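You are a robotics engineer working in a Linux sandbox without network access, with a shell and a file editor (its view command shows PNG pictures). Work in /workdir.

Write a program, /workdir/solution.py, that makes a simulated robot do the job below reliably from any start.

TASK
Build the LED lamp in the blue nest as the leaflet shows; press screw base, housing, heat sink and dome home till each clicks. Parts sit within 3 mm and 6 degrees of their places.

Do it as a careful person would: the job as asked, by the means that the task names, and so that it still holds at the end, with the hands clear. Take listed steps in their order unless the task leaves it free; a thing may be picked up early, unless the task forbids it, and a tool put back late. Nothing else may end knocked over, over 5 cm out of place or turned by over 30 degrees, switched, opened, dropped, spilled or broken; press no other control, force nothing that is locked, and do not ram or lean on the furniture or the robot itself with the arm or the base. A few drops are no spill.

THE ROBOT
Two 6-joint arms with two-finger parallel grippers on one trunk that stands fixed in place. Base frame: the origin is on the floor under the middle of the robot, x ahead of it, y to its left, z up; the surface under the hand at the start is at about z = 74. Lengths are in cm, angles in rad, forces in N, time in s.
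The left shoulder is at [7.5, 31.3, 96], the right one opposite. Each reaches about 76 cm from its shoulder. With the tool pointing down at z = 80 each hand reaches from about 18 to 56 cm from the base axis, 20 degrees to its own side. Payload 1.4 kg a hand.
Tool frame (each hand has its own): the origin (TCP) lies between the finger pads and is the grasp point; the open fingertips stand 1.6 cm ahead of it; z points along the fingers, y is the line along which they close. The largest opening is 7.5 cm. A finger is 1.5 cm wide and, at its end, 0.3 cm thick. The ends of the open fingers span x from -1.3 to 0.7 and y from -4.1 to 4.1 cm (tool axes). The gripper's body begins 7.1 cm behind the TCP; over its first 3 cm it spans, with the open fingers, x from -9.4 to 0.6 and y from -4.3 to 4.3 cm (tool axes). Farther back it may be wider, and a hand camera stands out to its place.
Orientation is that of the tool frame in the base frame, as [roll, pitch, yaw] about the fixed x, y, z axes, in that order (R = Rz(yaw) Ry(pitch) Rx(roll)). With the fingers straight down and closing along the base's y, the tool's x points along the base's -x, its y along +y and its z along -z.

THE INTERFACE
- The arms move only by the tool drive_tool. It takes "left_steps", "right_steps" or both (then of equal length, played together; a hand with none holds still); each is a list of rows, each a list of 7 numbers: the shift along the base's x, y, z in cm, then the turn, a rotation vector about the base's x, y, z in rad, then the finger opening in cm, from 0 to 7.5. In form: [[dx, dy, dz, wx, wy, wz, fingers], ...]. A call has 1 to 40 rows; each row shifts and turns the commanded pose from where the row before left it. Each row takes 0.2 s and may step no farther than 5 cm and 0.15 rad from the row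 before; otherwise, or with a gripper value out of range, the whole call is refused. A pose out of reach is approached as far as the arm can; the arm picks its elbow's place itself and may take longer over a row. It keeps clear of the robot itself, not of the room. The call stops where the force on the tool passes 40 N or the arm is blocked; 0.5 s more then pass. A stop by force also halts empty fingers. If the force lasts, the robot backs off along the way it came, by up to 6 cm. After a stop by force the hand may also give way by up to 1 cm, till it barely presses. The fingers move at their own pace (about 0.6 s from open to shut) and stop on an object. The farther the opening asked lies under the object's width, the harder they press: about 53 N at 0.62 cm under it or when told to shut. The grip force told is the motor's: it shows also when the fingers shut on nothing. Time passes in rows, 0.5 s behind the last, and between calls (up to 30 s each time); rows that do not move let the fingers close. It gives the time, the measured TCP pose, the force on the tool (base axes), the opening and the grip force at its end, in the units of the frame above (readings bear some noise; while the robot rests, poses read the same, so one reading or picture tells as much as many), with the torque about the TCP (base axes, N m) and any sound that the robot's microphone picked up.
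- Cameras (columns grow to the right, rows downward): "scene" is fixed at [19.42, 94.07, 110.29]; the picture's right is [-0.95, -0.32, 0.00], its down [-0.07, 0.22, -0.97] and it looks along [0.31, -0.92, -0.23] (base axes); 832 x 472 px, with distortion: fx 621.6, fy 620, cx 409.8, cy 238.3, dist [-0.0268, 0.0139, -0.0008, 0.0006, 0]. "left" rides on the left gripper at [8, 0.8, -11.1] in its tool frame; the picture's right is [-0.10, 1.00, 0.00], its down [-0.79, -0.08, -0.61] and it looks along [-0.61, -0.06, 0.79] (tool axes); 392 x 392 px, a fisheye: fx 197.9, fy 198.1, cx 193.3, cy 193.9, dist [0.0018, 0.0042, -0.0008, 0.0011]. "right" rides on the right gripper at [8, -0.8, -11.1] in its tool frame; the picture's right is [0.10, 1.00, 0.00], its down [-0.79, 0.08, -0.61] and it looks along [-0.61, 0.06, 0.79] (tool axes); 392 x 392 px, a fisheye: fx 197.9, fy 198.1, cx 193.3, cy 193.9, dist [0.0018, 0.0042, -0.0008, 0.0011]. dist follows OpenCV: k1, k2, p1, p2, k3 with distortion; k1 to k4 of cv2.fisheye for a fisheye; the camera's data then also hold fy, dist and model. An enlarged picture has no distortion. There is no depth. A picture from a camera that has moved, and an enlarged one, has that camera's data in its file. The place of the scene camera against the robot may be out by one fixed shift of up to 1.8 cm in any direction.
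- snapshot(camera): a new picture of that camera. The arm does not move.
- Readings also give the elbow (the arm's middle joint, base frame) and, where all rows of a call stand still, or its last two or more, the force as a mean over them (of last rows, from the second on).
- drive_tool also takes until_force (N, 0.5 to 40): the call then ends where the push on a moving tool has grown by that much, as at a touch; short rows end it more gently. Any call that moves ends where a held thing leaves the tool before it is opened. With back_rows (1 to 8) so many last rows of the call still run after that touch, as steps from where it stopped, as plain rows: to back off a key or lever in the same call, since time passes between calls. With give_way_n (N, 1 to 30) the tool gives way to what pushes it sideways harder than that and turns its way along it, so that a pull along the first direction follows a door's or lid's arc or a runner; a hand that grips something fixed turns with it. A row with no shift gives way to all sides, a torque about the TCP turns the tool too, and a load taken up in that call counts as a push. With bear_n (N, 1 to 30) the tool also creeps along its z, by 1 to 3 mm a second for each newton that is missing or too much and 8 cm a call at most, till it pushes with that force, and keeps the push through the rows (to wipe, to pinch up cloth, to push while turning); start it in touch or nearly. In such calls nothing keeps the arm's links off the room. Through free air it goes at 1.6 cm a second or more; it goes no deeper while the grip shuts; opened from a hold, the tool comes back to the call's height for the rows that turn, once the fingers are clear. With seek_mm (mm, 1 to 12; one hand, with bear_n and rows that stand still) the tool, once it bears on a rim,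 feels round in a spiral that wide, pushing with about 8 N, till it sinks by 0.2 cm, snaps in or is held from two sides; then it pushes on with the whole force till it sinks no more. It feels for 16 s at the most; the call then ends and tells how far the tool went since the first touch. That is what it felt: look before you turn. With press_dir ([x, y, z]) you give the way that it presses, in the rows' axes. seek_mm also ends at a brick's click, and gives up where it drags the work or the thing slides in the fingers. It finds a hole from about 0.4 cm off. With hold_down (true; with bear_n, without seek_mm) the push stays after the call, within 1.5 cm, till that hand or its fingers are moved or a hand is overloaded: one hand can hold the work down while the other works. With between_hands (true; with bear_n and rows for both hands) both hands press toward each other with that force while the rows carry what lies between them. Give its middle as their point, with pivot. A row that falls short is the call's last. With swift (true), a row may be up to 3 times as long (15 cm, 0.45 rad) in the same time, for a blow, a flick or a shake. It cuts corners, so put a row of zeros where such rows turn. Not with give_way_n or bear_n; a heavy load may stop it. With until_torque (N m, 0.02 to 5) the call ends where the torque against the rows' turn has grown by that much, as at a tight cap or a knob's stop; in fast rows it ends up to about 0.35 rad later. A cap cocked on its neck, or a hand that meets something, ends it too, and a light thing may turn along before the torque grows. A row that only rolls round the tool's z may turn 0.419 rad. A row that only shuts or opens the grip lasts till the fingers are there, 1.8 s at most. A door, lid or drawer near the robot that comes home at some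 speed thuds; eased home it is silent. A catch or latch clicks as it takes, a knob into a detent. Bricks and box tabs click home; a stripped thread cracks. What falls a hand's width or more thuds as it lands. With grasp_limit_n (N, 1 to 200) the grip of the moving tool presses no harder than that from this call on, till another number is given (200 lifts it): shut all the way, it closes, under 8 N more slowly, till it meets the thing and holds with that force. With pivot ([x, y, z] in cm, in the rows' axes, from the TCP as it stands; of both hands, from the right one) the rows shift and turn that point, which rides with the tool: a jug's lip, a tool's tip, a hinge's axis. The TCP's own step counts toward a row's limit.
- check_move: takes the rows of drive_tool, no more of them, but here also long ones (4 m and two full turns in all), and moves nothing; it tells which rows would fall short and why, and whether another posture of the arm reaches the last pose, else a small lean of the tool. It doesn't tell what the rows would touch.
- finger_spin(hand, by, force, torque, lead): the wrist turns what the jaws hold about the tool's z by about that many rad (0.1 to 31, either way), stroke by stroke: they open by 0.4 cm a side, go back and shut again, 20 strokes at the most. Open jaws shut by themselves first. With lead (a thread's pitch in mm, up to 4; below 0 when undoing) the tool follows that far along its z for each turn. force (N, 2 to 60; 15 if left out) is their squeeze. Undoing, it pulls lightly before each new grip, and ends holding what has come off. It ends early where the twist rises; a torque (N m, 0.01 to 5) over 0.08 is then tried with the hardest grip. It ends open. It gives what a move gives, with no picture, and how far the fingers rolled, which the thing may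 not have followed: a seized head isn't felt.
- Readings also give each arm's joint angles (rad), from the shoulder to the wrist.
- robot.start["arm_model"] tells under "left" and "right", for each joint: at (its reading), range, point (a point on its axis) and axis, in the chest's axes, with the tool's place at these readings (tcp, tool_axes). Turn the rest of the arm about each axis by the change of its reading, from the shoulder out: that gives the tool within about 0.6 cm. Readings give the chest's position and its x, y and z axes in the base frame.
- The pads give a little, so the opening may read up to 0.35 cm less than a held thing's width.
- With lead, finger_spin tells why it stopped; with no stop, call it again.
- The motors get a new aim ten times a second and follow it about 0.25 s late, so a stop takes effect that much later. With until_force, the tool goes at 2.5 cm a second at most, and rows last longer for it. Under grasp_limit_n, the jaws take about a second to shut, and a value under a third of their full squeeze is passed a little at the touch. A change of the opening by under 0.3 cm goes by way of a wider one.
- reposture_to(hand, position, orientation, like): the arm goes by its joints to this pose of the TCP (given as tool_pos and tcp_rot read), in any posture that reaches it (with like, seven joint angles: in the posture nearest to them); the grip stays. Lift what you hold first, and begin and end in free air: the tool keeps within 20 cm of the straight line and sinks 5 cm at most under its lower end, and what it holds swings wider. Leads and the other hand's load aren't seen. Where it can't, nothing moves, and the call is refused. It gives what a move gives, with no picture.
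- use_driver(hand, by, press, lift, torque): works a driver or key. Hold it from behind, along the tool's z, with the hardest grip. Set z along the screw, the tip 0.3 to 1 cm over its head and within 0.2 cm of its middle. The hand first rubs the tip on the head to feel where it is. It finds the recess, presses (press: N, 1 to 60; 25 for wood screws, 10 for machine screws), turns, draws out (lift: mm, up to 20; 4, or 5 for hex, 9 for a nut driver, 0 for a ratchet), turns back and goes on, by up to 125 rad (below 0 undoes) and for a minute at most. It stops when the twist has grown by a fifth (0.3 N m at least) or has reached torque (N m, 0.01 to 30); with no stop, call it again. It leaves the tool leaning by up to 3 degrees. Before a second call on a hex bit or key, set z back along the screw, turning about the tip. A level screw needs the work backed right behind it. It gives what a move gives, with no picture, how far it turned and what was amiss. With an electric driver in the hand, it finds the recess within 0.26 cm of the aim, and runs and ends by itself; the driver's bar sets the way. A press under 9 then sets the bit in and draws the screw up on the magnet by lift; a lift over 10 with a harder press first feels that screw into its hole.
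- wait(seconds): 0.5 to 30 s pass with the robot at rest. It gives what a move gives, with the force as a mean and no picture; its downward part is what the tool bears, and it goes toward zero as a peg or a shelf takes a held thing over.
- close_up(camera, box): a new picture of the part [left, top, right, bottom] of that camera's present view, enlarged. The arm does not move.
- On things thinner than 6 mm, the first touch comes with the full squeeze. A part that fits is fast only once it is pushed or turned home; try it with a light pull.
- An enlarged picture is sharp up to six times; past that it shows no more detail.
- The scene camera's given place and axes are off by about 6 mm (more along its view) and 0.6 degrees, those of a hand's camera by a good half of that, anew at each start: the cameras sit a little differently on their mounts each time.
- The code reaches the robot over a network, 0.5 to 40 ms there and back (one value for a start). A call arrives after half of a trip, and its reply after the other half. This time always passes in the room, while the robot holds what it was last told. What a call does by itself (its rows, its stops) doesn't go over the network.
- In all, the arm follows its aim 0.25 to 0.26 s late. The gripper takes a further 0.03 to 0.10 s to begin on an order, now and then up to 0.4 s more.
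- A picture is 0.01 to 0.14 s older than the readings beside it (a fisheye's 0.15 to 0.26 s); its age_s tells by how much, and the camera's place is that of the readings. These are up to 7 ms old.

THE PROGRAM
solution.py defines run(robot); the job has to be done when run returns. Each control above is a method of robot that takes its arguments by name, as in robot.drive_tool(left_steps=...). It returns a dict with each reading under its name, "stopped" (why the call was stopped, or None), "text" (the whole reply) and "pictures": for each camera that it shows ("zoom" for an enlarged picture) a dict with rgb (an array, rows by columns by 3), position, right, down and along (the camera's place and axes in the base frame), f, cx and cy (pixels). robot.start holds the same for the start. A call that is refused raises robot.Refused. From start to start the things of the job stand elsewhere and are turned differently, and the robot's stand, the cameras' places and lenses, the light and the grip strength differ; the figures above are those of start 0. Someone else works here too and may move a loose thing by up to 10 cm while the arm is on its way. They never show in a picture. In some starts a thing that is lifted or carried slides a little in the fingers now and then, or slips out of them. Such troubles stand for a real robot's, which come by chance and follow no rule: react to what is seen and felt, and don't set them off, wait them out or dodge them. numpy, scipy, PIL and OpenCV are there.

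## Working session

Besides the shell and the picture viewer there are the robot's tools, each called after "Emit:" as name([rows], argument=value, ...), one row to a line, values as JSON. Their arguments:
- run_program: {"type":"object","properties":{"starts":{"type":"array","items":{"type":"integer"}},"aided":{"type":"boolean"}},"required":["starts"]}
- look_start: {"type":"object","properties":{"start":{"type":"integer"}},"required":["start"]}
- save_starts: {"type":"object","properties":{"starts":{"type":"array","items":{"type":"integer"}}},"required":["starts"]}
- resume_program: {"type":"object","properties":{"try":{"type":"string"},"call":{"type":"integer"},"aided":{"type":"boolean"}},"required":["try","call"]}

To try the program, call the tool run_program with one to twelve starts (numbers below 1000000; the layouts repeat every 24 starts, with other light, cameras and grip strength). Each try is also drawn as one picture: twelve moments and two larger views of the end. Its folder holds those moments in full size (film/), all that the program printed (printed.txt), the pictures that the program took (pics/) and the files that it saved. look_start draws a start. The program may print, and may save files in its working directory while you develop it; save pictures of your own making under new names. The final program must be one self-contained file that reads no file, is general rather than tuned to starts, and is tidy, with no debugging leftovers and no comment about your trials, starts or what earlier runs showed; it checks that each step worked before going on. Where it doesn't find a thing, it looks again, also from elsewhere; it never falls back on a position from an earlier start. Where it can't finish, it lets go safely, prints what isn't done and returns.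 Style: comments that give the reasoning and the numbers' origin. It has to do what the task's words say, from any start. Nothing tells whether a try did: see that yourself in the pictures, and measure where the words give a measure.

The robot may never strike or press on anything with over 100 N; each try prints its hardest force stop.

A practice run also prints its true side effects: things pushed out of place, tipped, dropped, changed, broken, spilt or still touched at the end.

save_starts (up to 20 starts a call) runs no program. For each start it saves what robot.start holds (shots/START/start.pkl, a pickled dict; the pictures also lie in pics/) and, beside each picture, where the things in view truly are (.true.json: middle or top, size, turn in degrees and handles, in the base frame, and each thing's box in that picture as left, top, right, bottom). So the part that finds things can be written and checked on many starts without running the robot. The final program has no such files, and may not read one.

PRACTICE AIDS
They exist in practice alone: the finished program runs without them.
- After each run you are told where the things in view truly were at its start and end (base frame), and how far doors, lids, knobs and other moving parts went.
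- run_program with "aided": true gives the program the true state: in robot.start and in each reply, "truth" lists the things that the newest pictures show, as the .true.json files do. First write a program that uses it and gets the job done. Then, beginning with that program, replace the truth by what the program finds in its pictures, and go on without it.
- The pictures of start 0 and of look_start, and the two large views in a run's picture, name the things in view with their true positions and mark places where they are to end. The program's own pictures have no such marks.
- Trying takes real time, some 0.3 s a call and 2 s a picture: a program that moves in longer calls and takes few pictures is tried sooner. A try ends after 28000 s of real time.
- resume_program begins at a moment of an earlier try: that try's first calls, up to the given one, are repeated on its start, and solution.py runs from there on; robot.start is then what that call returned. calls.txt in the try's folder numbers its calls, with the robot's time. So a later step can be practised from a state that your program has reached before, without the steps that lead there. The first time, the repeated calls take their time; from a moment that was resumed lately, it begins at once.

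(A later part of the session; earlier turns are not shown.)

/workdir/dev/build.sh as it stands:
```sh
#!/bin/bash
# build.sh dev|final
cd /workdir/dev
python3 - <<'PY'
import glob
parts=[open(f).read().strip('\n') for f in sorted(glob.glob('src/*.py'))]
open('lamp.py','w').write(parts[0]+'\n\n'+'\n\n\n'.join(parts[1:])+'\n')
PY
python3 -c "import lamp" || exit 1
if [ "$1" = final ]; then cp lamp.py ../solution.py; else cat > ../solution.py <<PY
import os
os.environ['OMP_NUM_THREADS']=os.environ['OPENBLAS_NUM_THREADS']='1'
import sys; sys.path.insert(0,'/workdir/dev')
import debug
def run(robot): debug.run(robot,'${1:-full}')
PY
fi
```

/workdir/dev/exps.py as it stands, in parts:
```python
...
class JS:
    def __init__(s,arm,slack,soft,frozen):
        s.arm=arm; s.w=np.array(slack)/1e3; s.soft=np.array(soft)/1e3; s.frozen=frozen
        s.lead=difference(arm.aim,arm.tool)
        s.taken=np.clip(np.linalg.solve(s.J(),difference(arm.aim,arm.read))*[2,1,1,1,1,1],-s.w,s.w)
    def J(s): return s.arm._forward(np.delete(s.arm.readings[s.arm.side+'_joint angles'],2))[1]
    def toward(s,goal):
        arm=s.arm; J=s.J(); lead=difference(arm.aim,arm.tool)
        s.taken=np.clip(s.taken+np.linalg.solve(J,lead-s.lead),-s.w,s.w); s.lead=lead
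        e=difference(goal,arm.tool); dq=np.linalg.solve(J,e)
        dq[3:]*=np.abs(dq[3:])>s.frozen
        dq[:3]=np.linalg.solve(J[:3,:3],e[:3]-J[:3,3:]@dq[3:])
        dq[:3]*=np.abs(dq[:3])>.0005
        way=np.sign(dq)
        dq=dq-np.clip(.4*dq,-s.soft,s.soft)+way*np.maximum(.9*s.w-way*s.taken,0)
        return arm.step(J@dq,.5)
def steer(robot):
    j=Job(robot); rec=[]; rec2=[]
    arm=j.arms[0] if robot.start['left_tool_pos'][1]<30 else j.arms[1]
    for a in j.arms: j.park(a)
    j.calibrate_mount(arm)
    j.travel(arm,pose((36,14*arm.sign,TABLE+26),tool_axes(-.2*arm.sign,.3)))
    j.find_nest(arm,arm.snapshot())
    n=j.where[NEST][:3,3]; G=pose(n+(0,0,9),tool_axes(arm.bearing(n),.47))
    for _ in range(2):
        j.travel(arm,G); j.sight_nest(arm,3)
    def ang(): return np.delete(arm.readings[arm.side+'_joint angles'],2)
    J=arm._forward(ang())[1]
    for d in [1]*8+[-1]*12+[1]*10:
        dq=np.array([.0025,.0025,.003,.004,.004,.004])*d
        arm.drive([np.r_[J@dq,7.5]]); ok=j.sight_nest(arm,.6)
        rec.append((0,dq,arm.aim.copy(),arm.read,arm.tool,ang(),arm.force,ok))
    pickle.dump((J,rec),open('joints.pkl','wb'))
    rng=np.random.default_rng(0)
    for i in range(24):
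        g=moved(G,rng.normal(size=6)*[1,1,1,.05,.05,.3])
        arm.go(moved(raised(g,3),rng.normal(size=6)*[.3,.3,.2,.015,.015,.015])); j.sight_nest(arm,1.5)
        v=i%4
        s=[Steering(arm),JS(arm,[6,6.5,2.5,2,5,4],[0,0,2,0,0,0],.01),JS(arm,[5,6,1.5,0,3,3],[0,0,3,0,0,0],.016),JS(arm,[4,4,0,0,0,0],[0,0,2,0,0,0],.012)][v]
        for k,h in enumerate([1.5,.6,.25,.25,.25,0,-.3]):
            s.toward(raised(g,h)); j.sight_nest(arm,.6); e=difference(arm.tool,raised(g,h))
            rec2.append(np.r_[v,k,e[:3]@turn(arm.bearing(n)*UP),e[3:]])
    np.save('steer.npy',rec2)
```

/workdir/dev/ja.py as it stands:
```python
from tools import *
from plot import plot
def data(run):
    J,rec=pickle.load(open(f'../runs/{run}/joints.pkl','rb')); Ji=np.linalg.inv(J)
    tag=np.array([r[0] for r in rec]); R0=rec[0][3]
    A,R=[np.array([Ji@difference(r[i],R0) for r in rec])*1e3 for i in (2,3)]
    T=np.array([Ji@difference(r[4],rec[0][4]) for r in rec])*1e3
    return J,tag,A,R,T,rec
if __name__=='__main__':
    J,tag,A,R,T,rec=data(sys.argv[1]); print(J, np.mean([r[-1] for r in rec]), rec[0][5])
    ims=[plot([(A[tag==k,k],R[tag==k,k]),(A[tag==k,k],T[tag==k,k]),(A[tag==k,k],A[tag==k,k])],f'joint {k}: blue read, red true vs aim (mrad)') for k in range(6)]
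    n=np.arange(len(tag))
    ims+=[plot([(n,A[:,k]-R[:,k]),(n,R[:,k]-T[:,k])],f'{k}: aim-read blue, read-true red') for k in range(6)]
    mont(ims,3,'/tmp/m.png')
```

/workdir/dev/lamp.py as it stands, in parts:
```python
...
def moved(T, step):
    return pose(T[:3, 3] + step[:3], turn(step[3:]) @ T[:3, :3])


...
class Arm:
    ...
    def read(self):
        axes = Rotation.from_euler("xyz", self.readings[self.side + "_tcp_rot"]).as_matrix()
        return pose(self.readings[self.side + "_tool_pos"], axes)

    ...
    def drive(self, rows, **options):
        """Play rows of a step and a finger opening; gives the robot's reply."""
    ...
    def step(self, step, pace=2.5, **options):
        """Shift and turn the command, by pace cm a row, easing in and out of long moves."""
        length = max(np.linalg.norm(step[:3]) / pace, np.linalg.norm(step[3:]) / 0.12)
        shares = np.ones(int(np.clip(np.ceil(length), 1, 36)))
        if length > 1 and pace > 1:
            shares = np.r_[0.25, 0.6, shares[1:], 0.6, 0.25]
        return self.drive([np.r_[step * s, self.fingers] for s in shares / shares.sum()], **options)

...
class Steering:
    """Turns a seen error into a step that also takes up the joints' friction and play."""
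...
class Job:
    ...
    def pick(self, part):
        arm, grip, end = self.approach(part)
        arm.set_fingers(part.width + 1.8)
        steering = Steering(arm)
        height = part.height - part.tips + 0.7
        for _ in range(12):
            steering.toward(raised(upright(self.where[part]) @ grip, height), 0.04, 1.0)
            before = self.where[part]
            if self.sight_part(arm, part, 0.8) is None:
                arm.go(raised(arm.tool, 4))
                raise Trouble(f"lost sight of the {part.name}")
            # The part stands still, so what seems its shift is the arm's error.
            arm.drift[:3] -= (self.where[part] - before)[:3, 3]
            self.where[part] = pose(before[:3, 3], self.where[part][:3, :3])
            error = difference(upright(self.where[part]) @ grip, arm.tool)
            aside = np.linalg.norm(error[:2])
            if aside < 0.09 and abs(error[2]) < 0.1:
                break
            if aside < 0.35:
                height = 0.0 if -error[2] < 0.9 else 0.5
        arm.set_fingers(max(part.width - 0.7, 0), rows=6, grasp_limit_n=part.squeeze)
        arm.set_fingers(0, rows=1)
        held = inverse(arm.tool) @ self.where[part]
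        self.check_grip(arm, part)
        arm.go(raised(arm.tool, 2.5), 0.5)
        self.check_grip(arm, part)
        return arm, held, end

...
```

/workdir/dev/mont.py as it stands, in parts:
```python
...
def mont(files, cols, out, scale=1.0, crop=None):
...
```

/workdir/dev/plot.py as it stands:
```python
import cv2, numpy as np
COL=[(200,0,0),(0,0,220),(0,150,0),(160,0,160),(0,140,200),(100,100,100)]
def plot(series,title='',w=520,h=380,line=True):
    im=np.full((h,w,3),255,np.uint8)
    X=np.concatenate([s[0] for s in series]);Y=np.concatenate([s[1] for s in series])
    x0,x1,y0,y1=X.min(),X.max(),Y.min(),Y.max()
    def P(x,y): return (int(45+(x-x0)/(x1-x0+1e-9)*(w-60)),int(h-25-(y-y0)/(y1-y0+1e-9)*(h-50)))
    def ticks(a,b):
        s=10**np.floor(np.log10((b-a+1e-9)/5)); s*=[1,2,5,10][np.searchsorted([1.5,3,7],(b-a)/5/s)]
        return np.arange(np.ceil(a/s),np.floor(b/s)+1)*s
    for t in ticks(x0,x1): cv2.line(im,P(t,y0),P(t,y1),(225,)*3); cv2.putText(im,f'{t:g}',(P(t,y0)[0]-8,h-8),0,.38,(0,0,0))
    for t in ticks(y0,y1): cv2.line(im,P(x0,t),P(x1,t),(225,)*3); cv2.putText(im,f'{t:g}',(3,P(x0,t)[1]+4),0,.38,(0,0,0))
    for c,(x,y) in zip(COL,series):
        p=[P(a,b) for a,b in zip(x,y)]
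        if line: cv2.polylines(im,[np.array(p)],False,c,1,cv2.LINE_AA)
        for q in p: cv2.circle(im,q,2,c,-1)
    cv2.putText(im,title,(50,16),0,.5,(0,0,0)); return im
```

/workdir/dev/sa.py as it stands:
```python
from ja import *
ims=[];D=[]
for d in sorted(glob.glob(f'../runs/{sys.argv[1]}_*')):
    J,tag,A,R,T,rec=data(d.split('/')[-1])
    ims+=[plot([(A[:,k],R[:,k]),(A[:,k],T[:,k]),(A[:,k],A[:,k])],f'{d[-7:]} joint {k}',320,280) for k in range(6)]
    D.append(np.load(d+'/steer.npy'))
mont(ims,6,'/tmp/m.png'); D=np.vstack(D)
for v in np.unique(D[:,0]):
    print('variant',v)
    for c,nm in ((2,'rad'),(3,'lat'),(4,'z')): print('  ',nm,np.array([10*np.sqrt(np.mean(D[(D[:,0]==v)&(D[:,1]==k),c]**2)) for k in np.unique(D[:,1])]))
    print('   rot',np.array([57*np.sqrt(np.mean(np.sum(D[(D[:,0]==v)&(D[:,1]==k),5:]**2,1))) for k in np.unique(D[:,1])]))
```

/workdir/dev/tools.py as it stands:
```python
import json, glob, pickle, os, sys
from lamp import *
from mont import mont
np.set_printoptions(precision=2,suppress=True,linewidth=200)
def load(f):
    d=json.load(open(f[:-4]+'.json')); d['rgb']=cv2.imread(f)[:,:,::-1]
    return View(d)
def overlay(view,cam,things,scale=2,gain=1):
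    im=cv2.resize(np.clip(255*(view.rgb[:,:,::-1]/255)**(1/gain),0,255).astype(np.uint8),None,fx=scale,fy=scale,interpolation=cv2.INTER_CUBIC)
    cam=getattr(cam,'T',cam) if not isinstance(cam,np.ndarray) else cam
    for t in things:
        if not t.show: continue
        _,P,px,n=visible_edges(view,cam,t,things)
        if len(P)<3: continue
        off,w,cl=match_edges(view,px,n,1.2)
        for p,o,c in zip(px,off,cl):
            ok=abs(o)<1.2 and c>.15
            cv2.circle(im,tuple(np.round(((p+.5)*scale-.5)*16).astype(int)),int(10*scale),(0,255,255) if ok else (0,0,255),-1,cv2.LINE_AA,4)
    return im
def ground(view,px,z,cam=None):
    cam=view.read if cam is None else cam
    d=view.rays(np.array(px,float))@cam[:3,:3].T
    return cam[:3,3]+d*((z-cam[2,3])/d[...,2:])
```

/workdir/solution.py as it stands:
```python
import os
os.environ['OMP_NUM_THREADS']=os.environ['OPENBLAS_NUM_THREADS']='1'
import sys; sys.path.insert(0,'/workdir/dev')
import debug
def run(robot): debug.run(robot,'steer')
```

View /tmp/m.png

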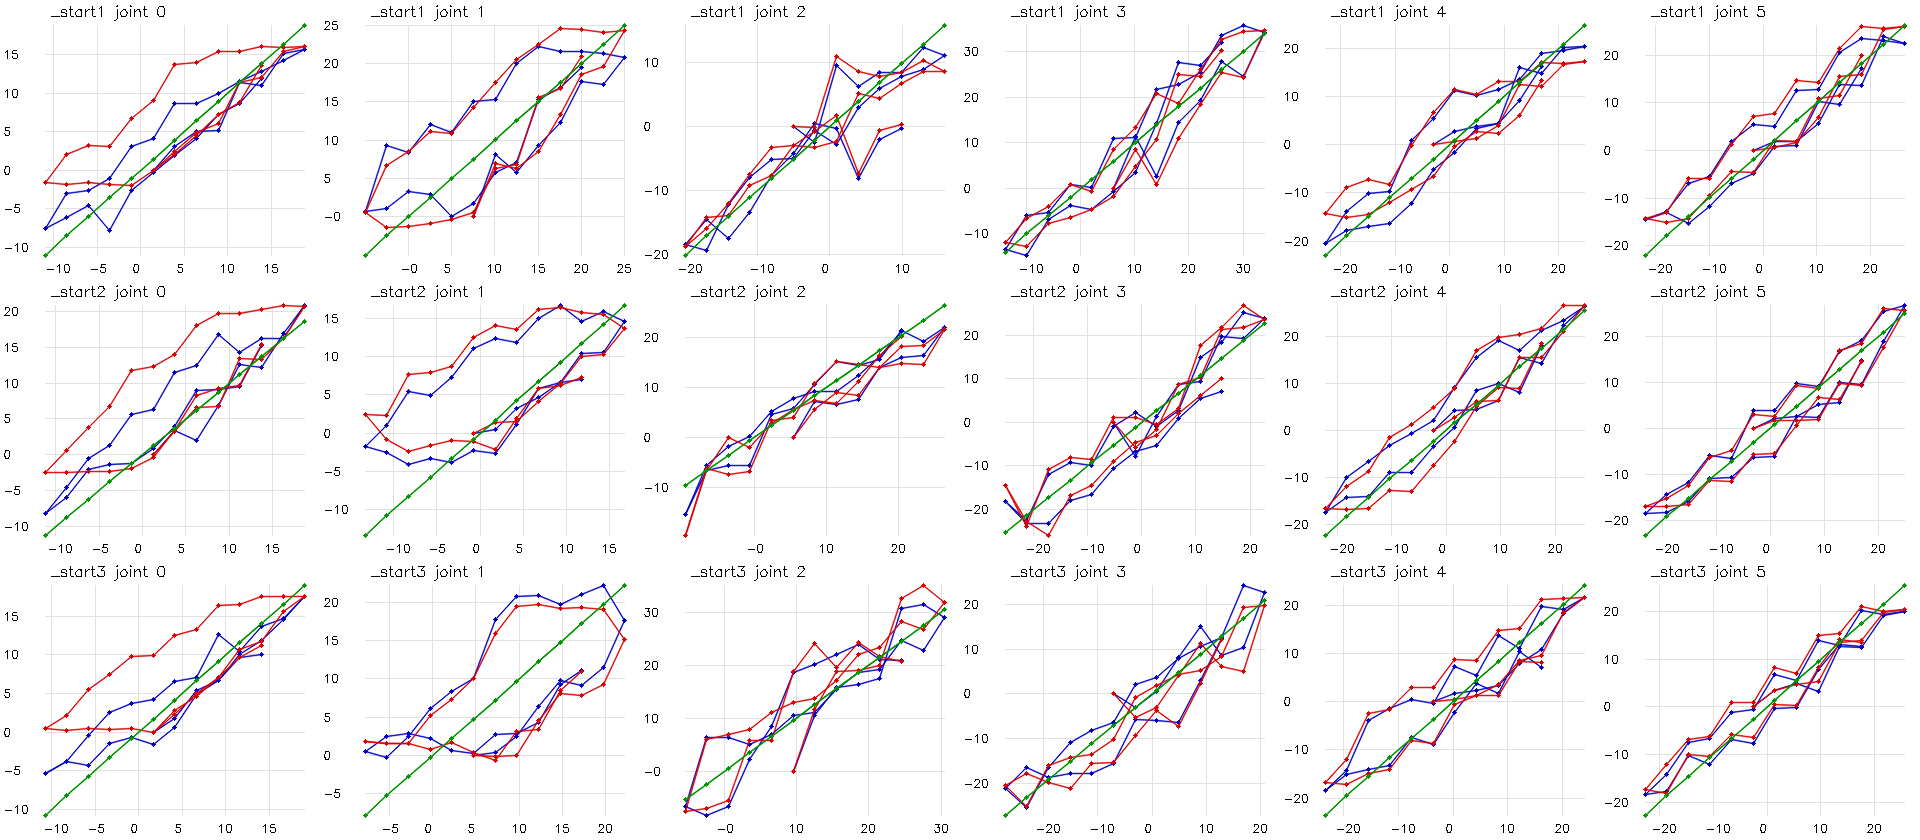

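```bash
cd /workdir/dev; python3 - <<'EOF'
s=open('exps.py').read()
s=s.replace("def __init__(s,arm,slack,soft,frozen):","def __init__(s,arm,slack,soft,frozen,rows=1):\n        s.rows=rows")
s=s.replace("        return arm.step(J@dq,.5)","        p=np.sin(np.pi*(np.arange(s.rows)+.5)/s.rows)**2\n        return arm.drive([np.r_[J@dq*x,7.5] for x in p/p.sum()])")
s=s.replace("""    for d in [1]*8+[-1]*12+[1]*10:
        dq=np.array([.0025,.0025,.003,.004,.004,.004])*d
        arm.drive([np.r_[J@dq,7.5]])""","""    for d in [1]*8+[-1]*12+[1]*10+[0]*6:
        dq=np.array([.0025,.0025,.003,.004,.004,.004])*d
        arm.drive([np.r_[J@dq*x/20,7.5] for x in (1,2,3,4,4,3,2,1)])""")
s=s.replace("s=[Steering(arm),JS(arm,[6,6.5,2.5,2,5,4],[0,0,2,0,0,0],.01),JS(arm,[5,6,1.5,0,3,3],[0,0,3,0,0,0],.016),JS(arm,[4,4,0,0,0,0],[0,0,2,0,0,0],.012)][v]","s=JS(arm,[5.5,7,2,1,3,3],[0,0,1,0,0,0],.012,[4,8,14][v])").replace("v=i%4","v=i%3").replace("range(24)","range(12)")
open('exps.py','w').write(s)
EOF
./build.sh steer
```

```text
(no output)
```

Emit:
run_program(starts=[1,2,3,4,5,6], aided=true)

```text
start 1: the program ran to its end; ended at 343 s after 274 calls; force stops 0; side effects: none; picture: runs/011_start1/film.png
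truly, at the start (base frame, cm): driver sleeve middle [33.8, -28.3, 76.2], turned -19.0 degrees; driver board middle [48.8, 15.6, 77.7], turned -103.0 degrees; diode board middle [49.9, 20.7, 76.3], turned -103.0 degrees; screw base middle [26.4, 16.2, 75.3], turned 82.0 degrees; lamp housing middle [47.0, -25.2, 76.1], turned 115.0 degrees; heat sink middle [33.7, 2.6, 75.0], turned -5.0 degrees; diffuser dome middle [26.7, -9.1, 75.9], turned -170.0 degrees; parts holder middle [48.8, 15.6, 75.0], turned -103.0 degrees; leaflet middle [69.2, -6.5, 87.3], turned -98.0 degrees
truly, at the end (base frame, cm): driver sleeve middle [33.8, -28.3, 76.2], turned -19.0 degrees; driver board middle [48.8, 15.6, 77.7], turned -103.0 degrees; diode board middle [49.9, 20.7, 76.3], turned -103.0 degrees; screw base middle [26.4, 16.2, 75.3], turned 82.0 degrees; lamp housing middle [47.0, -25.2, 76.1], turned 115.0 degrees; heat sink middle [33.7, 2.6, 75.0], turned -5.0 degrees; diffuser dome middle [26.7, -9.1, 75.9], turned -170.0 degrees; parts holder middle [48.8, 15.6, 75.0], turned -103.0 degrees; leaflet middle [69.2, -6.5, 87.3], turned -98.0 degrees
real 327s cpu 11s done 0

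start 2: the program ran to its end; ended at 343 s after 274 calls; force stops 0; side effects: none; picture: runs/011_start2/film.png
truly, at the start (base frame, cm): driver sleeve middle [58.6, 6.5, 76.2], turned 54.0 degrees; driver board middle [49.7, 23.1, 77.7], turned -98.0 degrees; diode board middle [50.4, 28.2, 76.3], turned -98.0 degrees; screw base middle [40.1, -7.2, 75.3], turned 163.0 degrees; lamp housing middle [46.1, -15.8, 76.1], turned 50.0 degrees; heat sink middle [31.4, -3.4, 75.0], turned 56.0 degrees; diffuser dome middle [37.8, 8.3, 75.9], turned -123.0 degrees; parts holder middle [49.7, 23.1, 75.0], turned -98.0 degrees
truly, at the end (base frame, cm): driver sleeve middle [58.6, 6.5, 76.2], turned 54.0 degrees; driver board middle [49.7, 23.1, 77.7], turned -98.0 degrees; diode board middle [50.4, 28.2, 76.3], turned -98.0 degrees; screw base middle [40.1, -7.2, 75.3], turned 163.0 degrees; lamp housing middle [46.1, -15.8, 76.1], turned 50.0 degrees; heat sink middle [31.4, -3.4, 75.0], turned 56.0 degrees; diffuser dome middle [37.8, 8.3, 75.9], turned -123.0 degrees; parts holder middle [49.7, 23.1, 75.0], turned -98.0 degrees; leaflet middle [77.6, -2.5, 87.3], turned -87.0 degrees
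real 349s cpu 11s done 0

start 3: the program ran to its end; ended at 345 s after 274 calls; force stops 0; side effects: none; picture: runs/011_start3/film.png
truly, at the start (base frame, cm): driver sleeve middle [29.4, -26.7, 76.2], turned 151.0 degrees; driver board middle [53.2, 12.6, 77.7], turned -123.0 degrees; diode board middle [56.0, 17.0, 76.3], turned -123.0 degrees; screw base middle [42.0, 8.7, 75.3], turned 168.0 degrees; lamp housing middle [45.4, -18.2, 76.1], turned 97.0 degrees; heat sink middle [36.6, -14.7, 75.0], turned 82.0 degrees; diffuser dome middle [53.7, -23.1, 75.9], turned 177.0 degrees; parts holder middle [53.2, 12.6, 75.0], turned -123.0 degrees
truly, at the end (base frame, cm): driver sleeve middle [29.4, -26.7, 76.2], turned 151.0 degrees; driver board middle [53.2, 12.6, 77.7], turned -123.0 degrees; diode board middle [56.0, 17.0, 76.3], turned -123.0 degrees; screw base middle [42.0, 8.7, 75.3], turned 168.0 degrees; lamp housing middle [45.4, -18.2, 76.1], turned 97.0 degrees; heat sink middle [36.6, -14.7, 75.0], turned 82.0 degrees; diffuser dome middle [53.7, -23.1, 75.9], turned 177.0 degrees; parts holder middle [53.2, 12.6, 75.0], turned -123.0 degrees; leaflet middle [77.6, -6.9, 87.3], turned -83.0 degrees
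real 350s cpu 11s done 0

start 4: the program ran to its end; ended at 350 s after 274 calls; force stops 0; side effects: none; picture: runs/011_start4/film.png
truly, at the start (base frame, cm): driver sleeve middle [52.2, -5.6, 76.2], turned -127.0 degrees; driver board middle [45.6, 32.3, 77.7], turned -101.0 degrees; diode board middle [46.6, 37.4, 76.3], turned -101.0 degrees; screw base middle [64.2, 6.4, 75.3], turned -175.0 degrees; lamp housing middle [40.6, 12.1, 76.1], turned 91.0 degrees; heat sink middle [38.6, -13.6, 75.0], turned 59.0 degrees; diffuser dome middle [57.7, 6.1, 75.9], turned 18.0 degrees; parts holder middle [45.6, 32.3, 75.0], turned -101.0 degrees
truly, at the end (base frame, cm): driver sleeve middle [52.2, -5.6, 76.2], turned -127.0 degrees; driver board middle [45.6, 32.3, 77.7], turned -101.0 degrees; diode board middle [46.6, 37.4, 76.3], turned -101.0 degrees; screw base middle [64.2, 6.4, 75.3], turned -175.0 degrees; lamp housing middle [40.6, 12.1, 76.1], turned 91.0 degrees; heat sink middle [38.6, -13.6, 75.0], turned 59.0 degrees; diffuser dome middle [57.7, 6.1, 75.9], turned 18.0 degrees; parts holder middle [45.6, 32.3, 75.0], turned -101.0 degrees; leaflet middle [79.6, 7.1, 87.3], turned -88.0 degrees
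real 354s cpu 11s done 0

start 5: the program ran to its end; ended at 346 s after 274 calls; force stops 0; side effects: none; picture: runs/011_start5/film.png
truly, at the start (base frame, cm): driver sleeve middle [57.8, 4.6, 76.2], turned 119.0 degrees; driver board middle [49.2, 25.3, 77.7], turned -99.0 degrees; diode board middle [50.1, 30.5, 76.3], turned -99.0 degrees; screw base middle [31.0, 2.5, 75.3], turned 7.0 degrees; lamp housing middle [46.6, -9.8, 76.1], turned 3.0 degrees; heat sink middle [30.4, -8.6, 75.0], turned 0.0 degrees; diffuser dome middle [34.4, 9.5, 75.9], turned 63.0 degrees; parts holder middle [49.2, 25.3, 75.0], turned -99.0 degrees
truly, at the end (base frame, cm): driver sleeve middle [57.8, 4.6, 76.2], turned 119.0 degrees; driver board middle [49.2, 25.3, 77.7], turned -99.0 degrees; diode board middle [50.1, 30.5, 76.3], turned -99.0 degrees; screw base middle [31.0, 2.5, 75.3], turned 7.0 degrees; lamp housing middle [46.6, -9.8, 76.1], turned 3.0 degrees; heat sink middle [30.4, -8.6, 75.0], turned 0.0 degrees; diffuser dome middle [34.4, 9.5, 75.9], turned 63.0 degrees; parts holder middle [49.2, 25.3, 75.0], turned -99.0 degrees; leaflet middle [76.1, -0.6, 87.3], turned -106.0 degrees
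real 353s cpu 11s done 0

start 6: the program ran to its end; ended at 347 s after 274 calls; force stops 0; side effects: none; picture: runs/011_start6/film.png
truly, at the start (base frame, cm): driver sleeve middle [48.7, -17.2, 76.2], turned 99.0 degrees; driver board middle [38.4, 24.4, 77.7], turned -63.0 degrees; diode board middle [36.1, 29.0, 76.3], turned -63.0 degrees; screw base middle [54.0, 1.4, 75.3], turned -164.0 degrees; lamp housing middle [62.9, 16.5, 76.1], turned 38.0 degrees; heat sink middle [38.0, 8.3, 75.0], turned -52.0 degrees; diffuser dome middle [62.1, -1.7, 75.9], turned -120.0 degrees; parts holder middle [38.4, 24.4, 75.0], turned -63.0 degrees
truly, at the end (base frame, cm): driver sleeve middle [48.7, -17.2, 76.2], turned 99.0 degrees; driver board middle [38.4, 24.4, 77.7], turned -63.0 degrees; diode board middle [36.1, 29.0, 76.3], turned -63.0 degrees; screw base middle [54.0, 1.4, 75.3], turned -164.0 degrees; lamp housing middle [62.9, 16.5, 76.1], turned 38.0 degrees; heat sink middle [38.0, 8.3, 75.0], turned -52.0 degrees; diffuser dome middle [62.1, -1.7, 75.9], turned -120.0 degrees; parts holder middle [38.4, 24.4, 75.0], turned -63.0 degrees; leaflet middle [80.7, 4.3, 87.3], turned -88.0 degrees
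real 332s cpu 11s done 0
```

```bash
cd /workdir/dev; python3 sa.py 011
```

```text
variant 0.0
   rad [1.02 0.98 1.01 0.92 0.96 0.64 0.74]
   lat [1.31 1.01 0.53 0.51 0.65 0.56 0.58]
   z [2.99 2.94 1.59 1.61 1.34 1.05 0.99]
   rot [0.49 0.61 0.57 0.51 0.44 0.5  0.46]
variant 1.0
   rad [1.2  1.06 0.84 0.79 0.87 0.87 0.89]
   lat [1.08 0.85 0.85 0.72 0.38 0.59 0.49]
   z [2.44 1.92 1.59 2.05 1.48 1.38 1.14]
   rot [0.7  0.64 0.55 0.53 0.59 0.59 0.58]
variant 2.0
   rad [1.09 1.31 1.   0.82 0.72 0.81 0.75]
   lat [1.53 1.04 0.53 0.82 0.6  0.66 0.72]
   z [2.31 3.44 2.33 2.11 1.48 1.37 1.04]
   rot [0.77 0.58 0.52 0.51 0.53 0.5  0.55]
```

View /tmp/m.png

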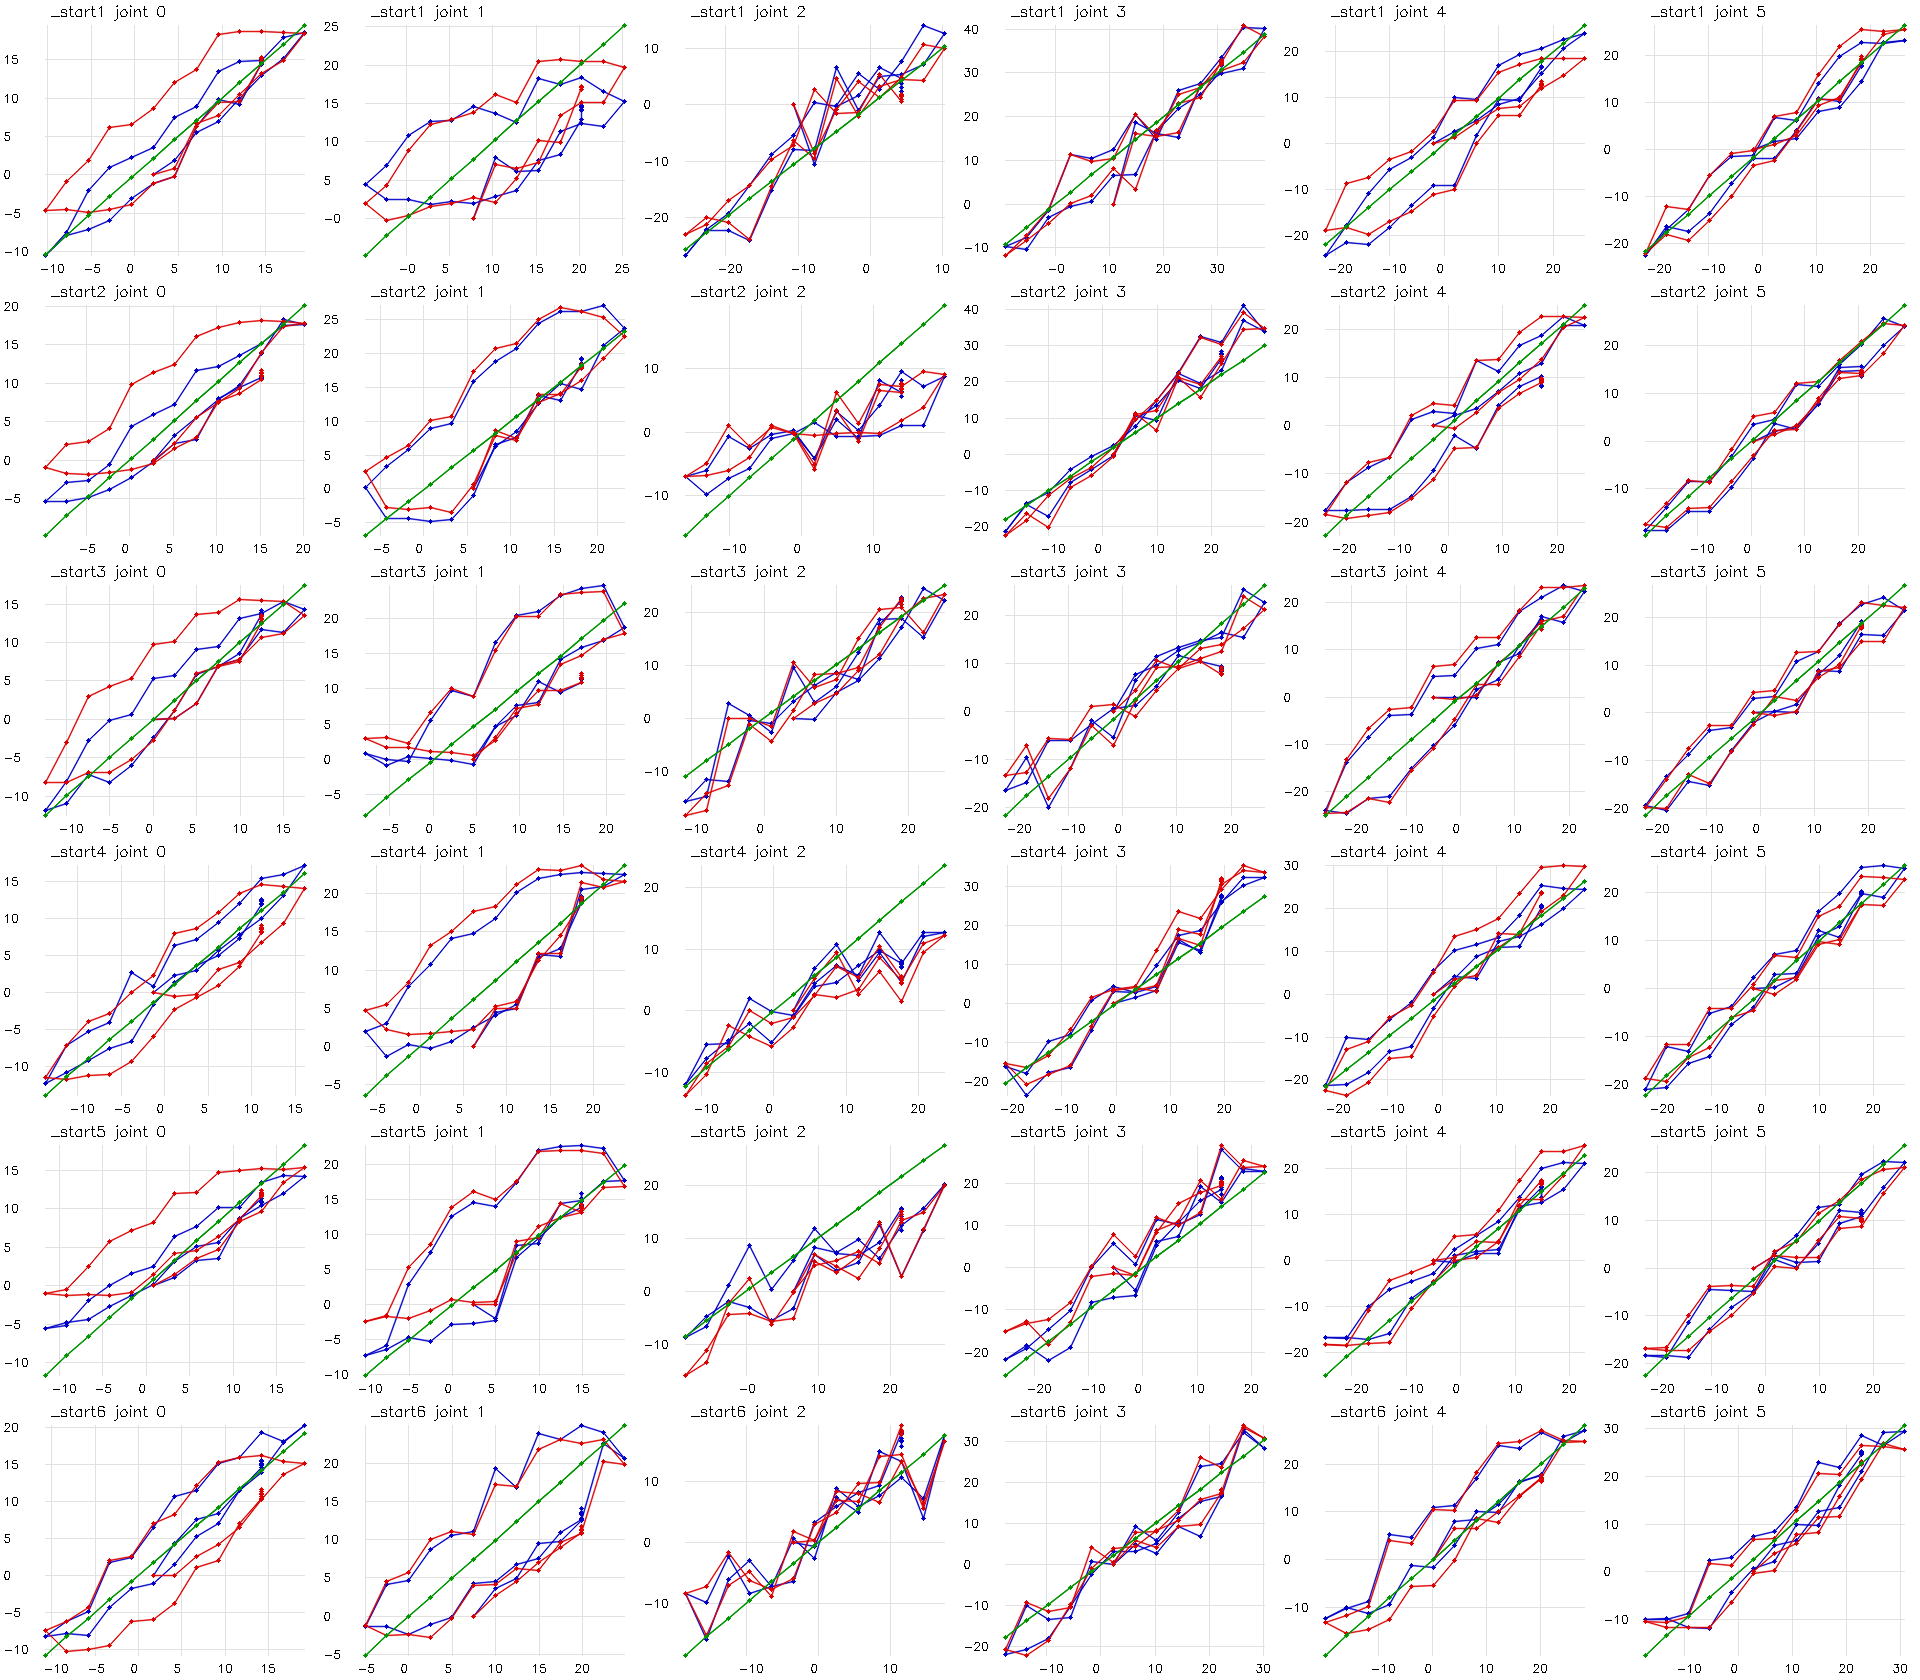

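```bash
cd /workdir/dev; cat > qa.py <<'EOF'
from ja import *
J,tag,A,R,T,rec=data('009_start3')
def co(T):
    e=Rotation.from_matrix(T[:3,:3]).as_euler('xyz'); e[0]%=2*np.pi
    return np.r_[T[:3,3],e]
a=np.array([co(r[2]) for r in rec]); r=np.array([co(r[3]) for r in rec])
# remove play
w=np.array([3,7,1,1,4,3.]); y=A[0].copy(); Y=[]
for x in A: y=np.clip(y,x-w,x+w); Y.append(y)
p=np.array([co(moved(rec[0][3],J@y/1e3)) for y in Y])
res=r-p; res-=res.mean(0); print(res.std(0).round(4).tolist())
ims=[]
for c in range(6):
    f=np.linspace(1,25,600) if c<3 else np.linspace(20,250,600)
    s=np.abs(np.exp(2j*np.pi*f[:,None]*a[:,c])@res[:,c])/len(a)*2
    ims.append(plot([(f,s*(10 if c<3 else 1e3))],f'coordinate {c}: amplitude vs frequency')); print(c,1/f[s.argmax()],s.max())
mont(ims,3,'/tmp/m.png')
EOF
python3 qa.py
```

```text
[0.1105, 0.0961, 0.1995, 0.0027, 0.0046, 0.0026]
0 1.0 0.05139919097431236
1 0.8061911170928668 0.021544877013305666
2 0.5551436515291938 0.1562353214371788
3 0.013995327102803738 0.0010773498912917362
4 0.007986666666666666 0.003360071066792634
5 0.006184821889519876 0.0008276639791242235
```

View /tmp/m.png

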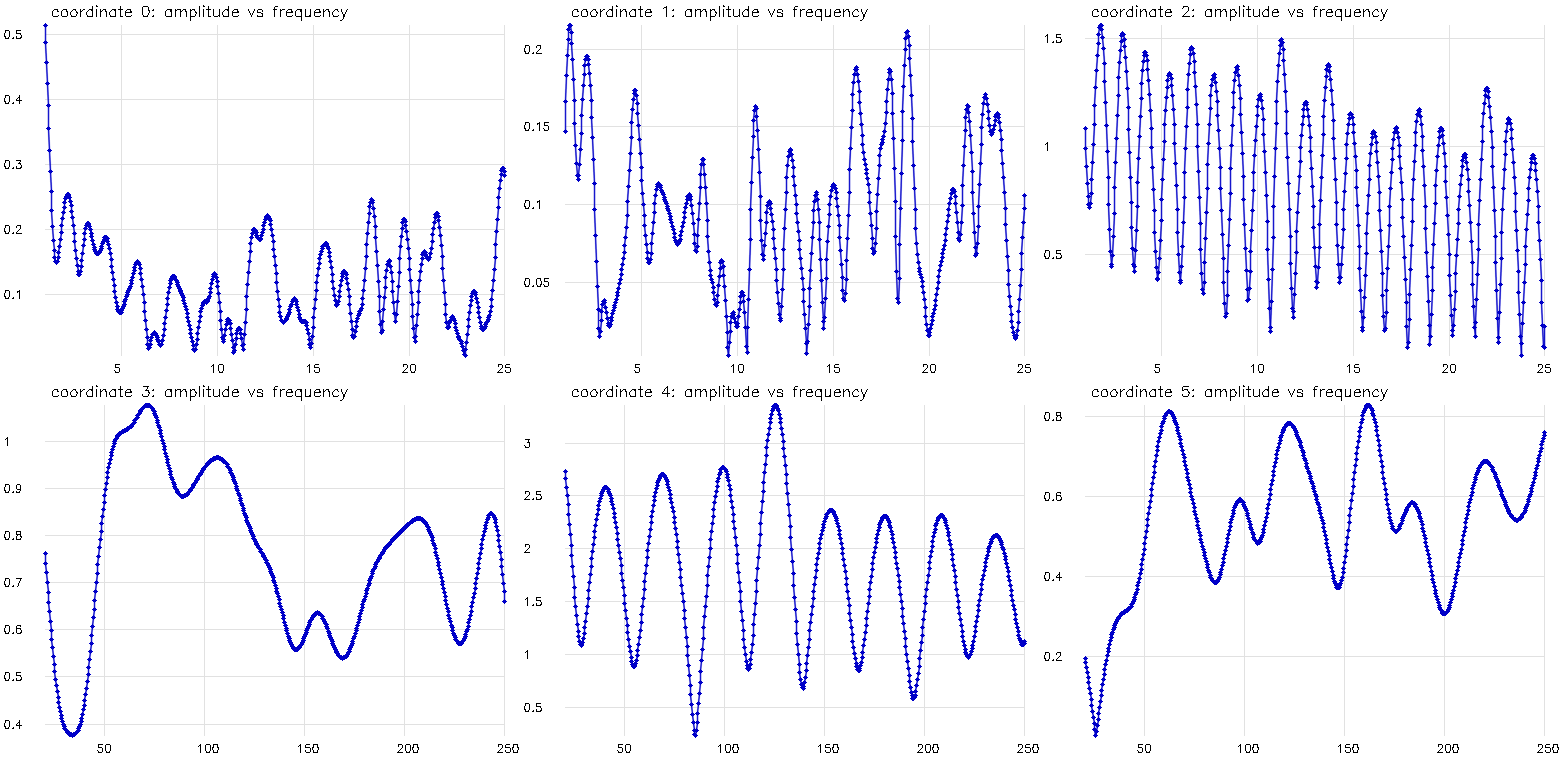

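```bash
cd /workdir/dev; cat > qa.py <<'EOF'
from ja import *
J,tag,A,R,T,rec=data('009_start3')
w=np.array([3,7,1,1,4,3.]); y=A[0].copy(); Y=[]
for x in A: y=np.clip(y,x-w,x+w); Y.append(y)
Y=np.array(Y); res=R-Y
ims=[];im2=[]
for c in range(6):
    m=(tag==9)|(tag==c); e=res[m,c]-res[m,c].mean()
    f=np.linspace(.01,.6,600)
    s=np.abs(np.exp(2j*np.pi*f[:,None]*A[m,c])@e)/m.sum()*2
    ims.append(plot([(f,s)],f'joint {c}: amplitude vs frequency',w=320,h=300)); print(c,e.std(),1/f[s.argmax()],s.max())
    im2.append(plot([(A[m,c],e)],f'joint {c}: residual vs aim',w=320,h=300,line=False))
mont(ims+im2,6,'/tmp/m.png')
print(np.corrcoef(res[tag==9].T))
Q=np.array([r[5] for r in rec])*1e3
for i in np.flatnonzero(tag==2): print(A[i,2].round(1),R[i].round(0),Q[i]-Q[0],rec[i][6])
EOF
python3 qa.py
```

```text
0 2.148374332225927 25.284930350358803 0.6610126518648486
1 2.6944083273536474 33.670601461495224 1.601371484791
2 4.7396354565731595 24.085243264977887 1.4231179807322767
3 4.488784267945389 3.786107072877821 1.4774406314784614
4 3.1191210955743873 83.54253835425384 1.6316958915418218
5 2.474623112460387 1.9480941849876416 0.8745818684156909
[[ 1.    0.14 -0.19  0.07  0.3   0.3 ]
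 [ 0.14  1.   -0.39  0.35  0.07  0.09]
 [-0.19 -0.39  1.   -0.65 -0.15 -0.04]
 [ 0.07  0.35 -0.65  1.    0.07 -0.02]
 [ 0.3   0.07 -0.15  0.07  1.    0.13]
 [ 0.3   0.09 -0.04 -0.02  0.13  1.  ]]
13.4 [10.  6.  9. -9.  0. -3.] [ 11.   4.  12. -10.   0.  -2.] [0.8 1.1 1.1]
16.4 [10.  7. 13. -7.  0. -4.] [11.  6. 15. -9.  0. -2.] [2.  1.  1.1]
19.4 [11.  6. 19. -9.  0. -4.] [ 12.   6.  22. -12.   0.  -2.] [ 5.8  3.8 -1.2]
22.4 [  6.   5.  29. -16.  -3.  -5.] [  7.   6.  29. -17.  -2.  -4.] [ 6.4  3.8 -1.2]
25.4 [10.  8. 23. -1. -0. -4.] [11.  7. 24. -3.  0. -2.] [-1.2 -1.9  0.8]
28.4 [11.  6. 25. -4.  0. -3.] [11.  7. 26. -5.  0. -2.] [0.2 0.5 1.2]
31.4 [11.  7. 25. -4.  0. -3.] [11.  7. 26. -5.  0. -2.] [ 0.3 -0.5  0. ]
34.4 [11.  7. 30. -7.  0. -3.] [11.  7. 31. -9.  0. -2.] [ 0.6 -0.5  0.2]
31.4 [11.  7. 31. -8.  1. -3.] [11.  7. 31. -9.  0. -2.] [-1.  -1.2  1.2]
28.4 [ 9.  9. 21. -2. -0. -4.] [11.  9. 24. -5.  0. -2.] [-3.7 -1.8  0.4]
25.4 [10.  9. 19. -3. -0. -4.] [11.  9. 21. -7.  0. -2.] [-1.6 -1.  -0.1]
22.4 [ 9. 10. 11.  2. -0. -4.] [11.  9. 14. -2.  0. -2.] [-1.3 -0.8 -0.7]
19.4 [10.  9. 12.  1.  0. -3.] [11.  9. 14. -2.  0. -2.] [-0.7 -0.8  0.4]
16.4 [ 7.  9.  8. -1. -2. -4.] [ 7.  9.  8.  0. -2. -4.] [ 4.   2.2 -0.6]
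13.4 [ 7. 13. -0.  4. -0. -4.] [ 9. 11.  3.  0.  0. -2.] [ 3.9  2.6 -0.3]
10.4 [11. 13. -3.  5.  0. -3.] [11. 13. -2.  4.  0. -2.] [-5.8 -2.9  0.6]
7.4 [ 9. 15. -8.  7. -0. -4.] [11. 13. -4.  4.  0. -2.] [-1.8 -1.3  0.5]
4.4 [ 7. 13. -5. -4. -4. -4.] [ 9. 13. -4. -5. -2. -2.] [-0.3 -0.2  0. ]
1.4 [ 8. 13. -5. -4. -2. -3.] [ 9. 13. -4. -5. -2. -2.] [-0.4  0.3 -0.1]
-1.6 [  9.  14. -10.  -1.  -1.  -3.] [ 9. 13. -7. -3. -2. -2.] [-1.  -0.1  0. ]
-4.6 [  9.  12.  -7. -15.  -2.  -5.] [  9.  11.  -6. -17.   0.  -4.] [ 2.2  2.3 -0.3]
-7.6 [ 10.  13.  -7. -15.  -2.  -4.] [ 11.  13.  -6. -16.  -2.  -2.] [ 0.6  0.3 -0.1]
-4.6 [ 11.  12.  -3. -18.  -1.  -3.] [ 11.  13.  -2. -19.  -2.  -2.] [1.3 0.  0.8]
-1.6 [ 11.  14.  -6. -11.   0.  -3.] [ 12.  13.  -2. -14.   1.  -2.] [-1.4 -0.2 -0.5]
1.4 [ 12.  13.  -3. -13.   0.  -3.] [ 12.  13.  -2. -14.   1.  -2.] [1.3 0.4 0.6]
4.4 [11. 14. -3. -2. -0. -5.] [12. 13. -2. -3.  0. -2.] [ 1.8 -0.2  1.1]
7.4 [11. 13.  0. -3.  1. -3.] [11. 13.  1. -5.  0. -2.] [1.  0.4 0.4]
10.4 [11. 13.  7. -7.  0. -3.] [11. 11. 10. -9.  0. -2.] [ 1.1  1.1 -0.5]
13.4 [ 9. 13. 13. -7. -1. -5.] [ 9. 13. 14. -9.  0. -4.] [2.1 1.3 0.5]
16.4 [10. 14. 13. -6.  0. -4.] [11. 13. 15. -9.  0. -2.] [-1.7 -1.9  0.1]
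19.4 [10. 12. 15. -9.  0. -4.] [ 11.  13.  15. -10.   0.  -2.] [0.2 1.3 0.7]
22.4 [ 12.  13.  23. -10.  -0.  -5.] [ 12.  13.  24. -12.   1.  -2.] [-4.5 -3.1  0.6]
```

View /tmp/m.png

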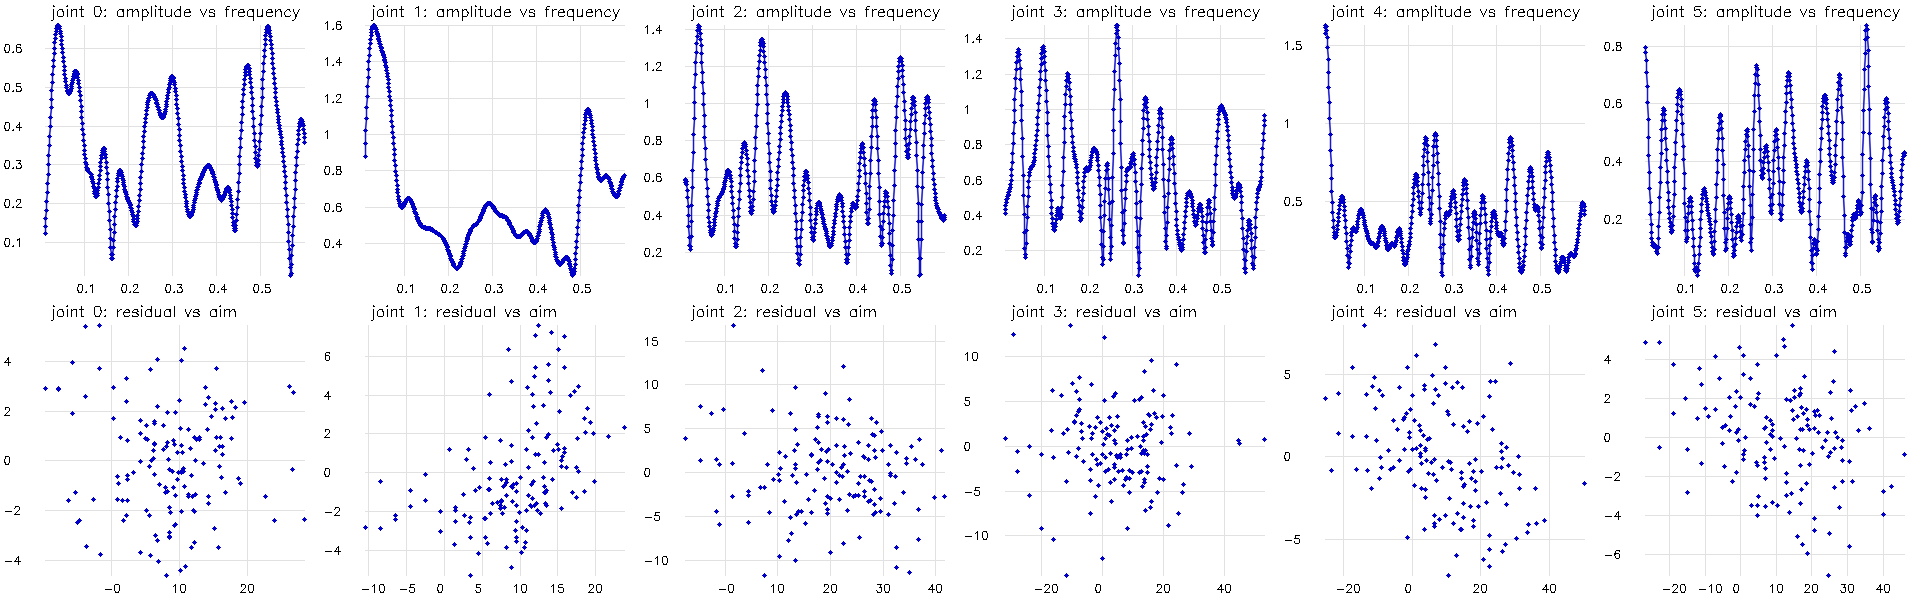

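```bash
cd /workdir/dev; cat > qa.py <<'EOF'
from ja import *
J,tag,A,R,T,rec=data('009_start3')
m=tag==9; res=(R-A)[m][:,2:4]; res-=res.mean(0)
def co(T):
    r=Rotation.from_matrix(T[:3,:3]); e=r.as_euler('xyz'); e[0]%=2*np.pi
    return np.r_[T[:3,3],e,r.as_quat(canonical=True),r.as_rotvec(),T[:3,:3].ravel()]
names='x y z roll pitch yaw qx qy qz qw rx ry rz'.split()+[f'R{i}' for i in range(9)]
a=np.array([co(r[2]) for r in rec])[m]
W=np.linalg.inv(np.linalg.cholesky(np.cov(res.T))); z=res@W.T
for c,n in enumerate(names):
    f=np.linspace(1.5,25,2000) if c<3 else np.linspace(40,1200,4000)
    E=np.exp(2j*np.pi*f[:,None]*a[:,c]); s=np.sum(np.abs(E@z)**2,1)/m.sum()
    print(n,f'{1/f[s.argmax()]:.5f} power {s.max():.1f}',np.abs(E[s.argmax()]@res)/m.sum()*2)
EOF
python3 qa.py
```

```text
x 0.27476 power 7.0 [1.04 2.1 ]
y 0.15972 power 5.2 [1.9 1.5]
z 0.04930 power 8.2 [2.06 2.09]
roll 0.00225 power 6.7 [1.77 2.02]
pitch 0.00172 power 6.0 [2.05 0.64]
yaw 0.00360 power 7.4 [1.41 0.82]
qx 0.00221 power 7.2 [1.2  1.99]
qy 0.01513 power 6.8 [0.8  1.46]
qz 0.02500 power 6.5 [1.52 1.28]
qw 0.00601 power 6.4 [1.21 1.26]
rx 0.00279 power 9.4 [2.6  0.84]
ry 0.00132 power 7.2 [0.66 1.92]
rz 0.00378 power 6.2 [2.19 1.23]
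R0 0.00116 power 9.6 [0.86 1.87]
R1 0.00149 power 8.4 [1.06 1.97]
R2 0.00593 power 9.8 [1.2  2.49]
R3 0.01273 power 6.0 [1.96 1.28]
R4 0.00176 power 6.0 [1.5  0.85]
R5 0.00131 power 6.4 [1.32 1.51]
R6 0.00156 power 7.1 [2.28 0.85]
R7 0.00197 power 5.2 [1.54 0.65]
R8 0.00087 power 6.5 [2.04 0.99]
```

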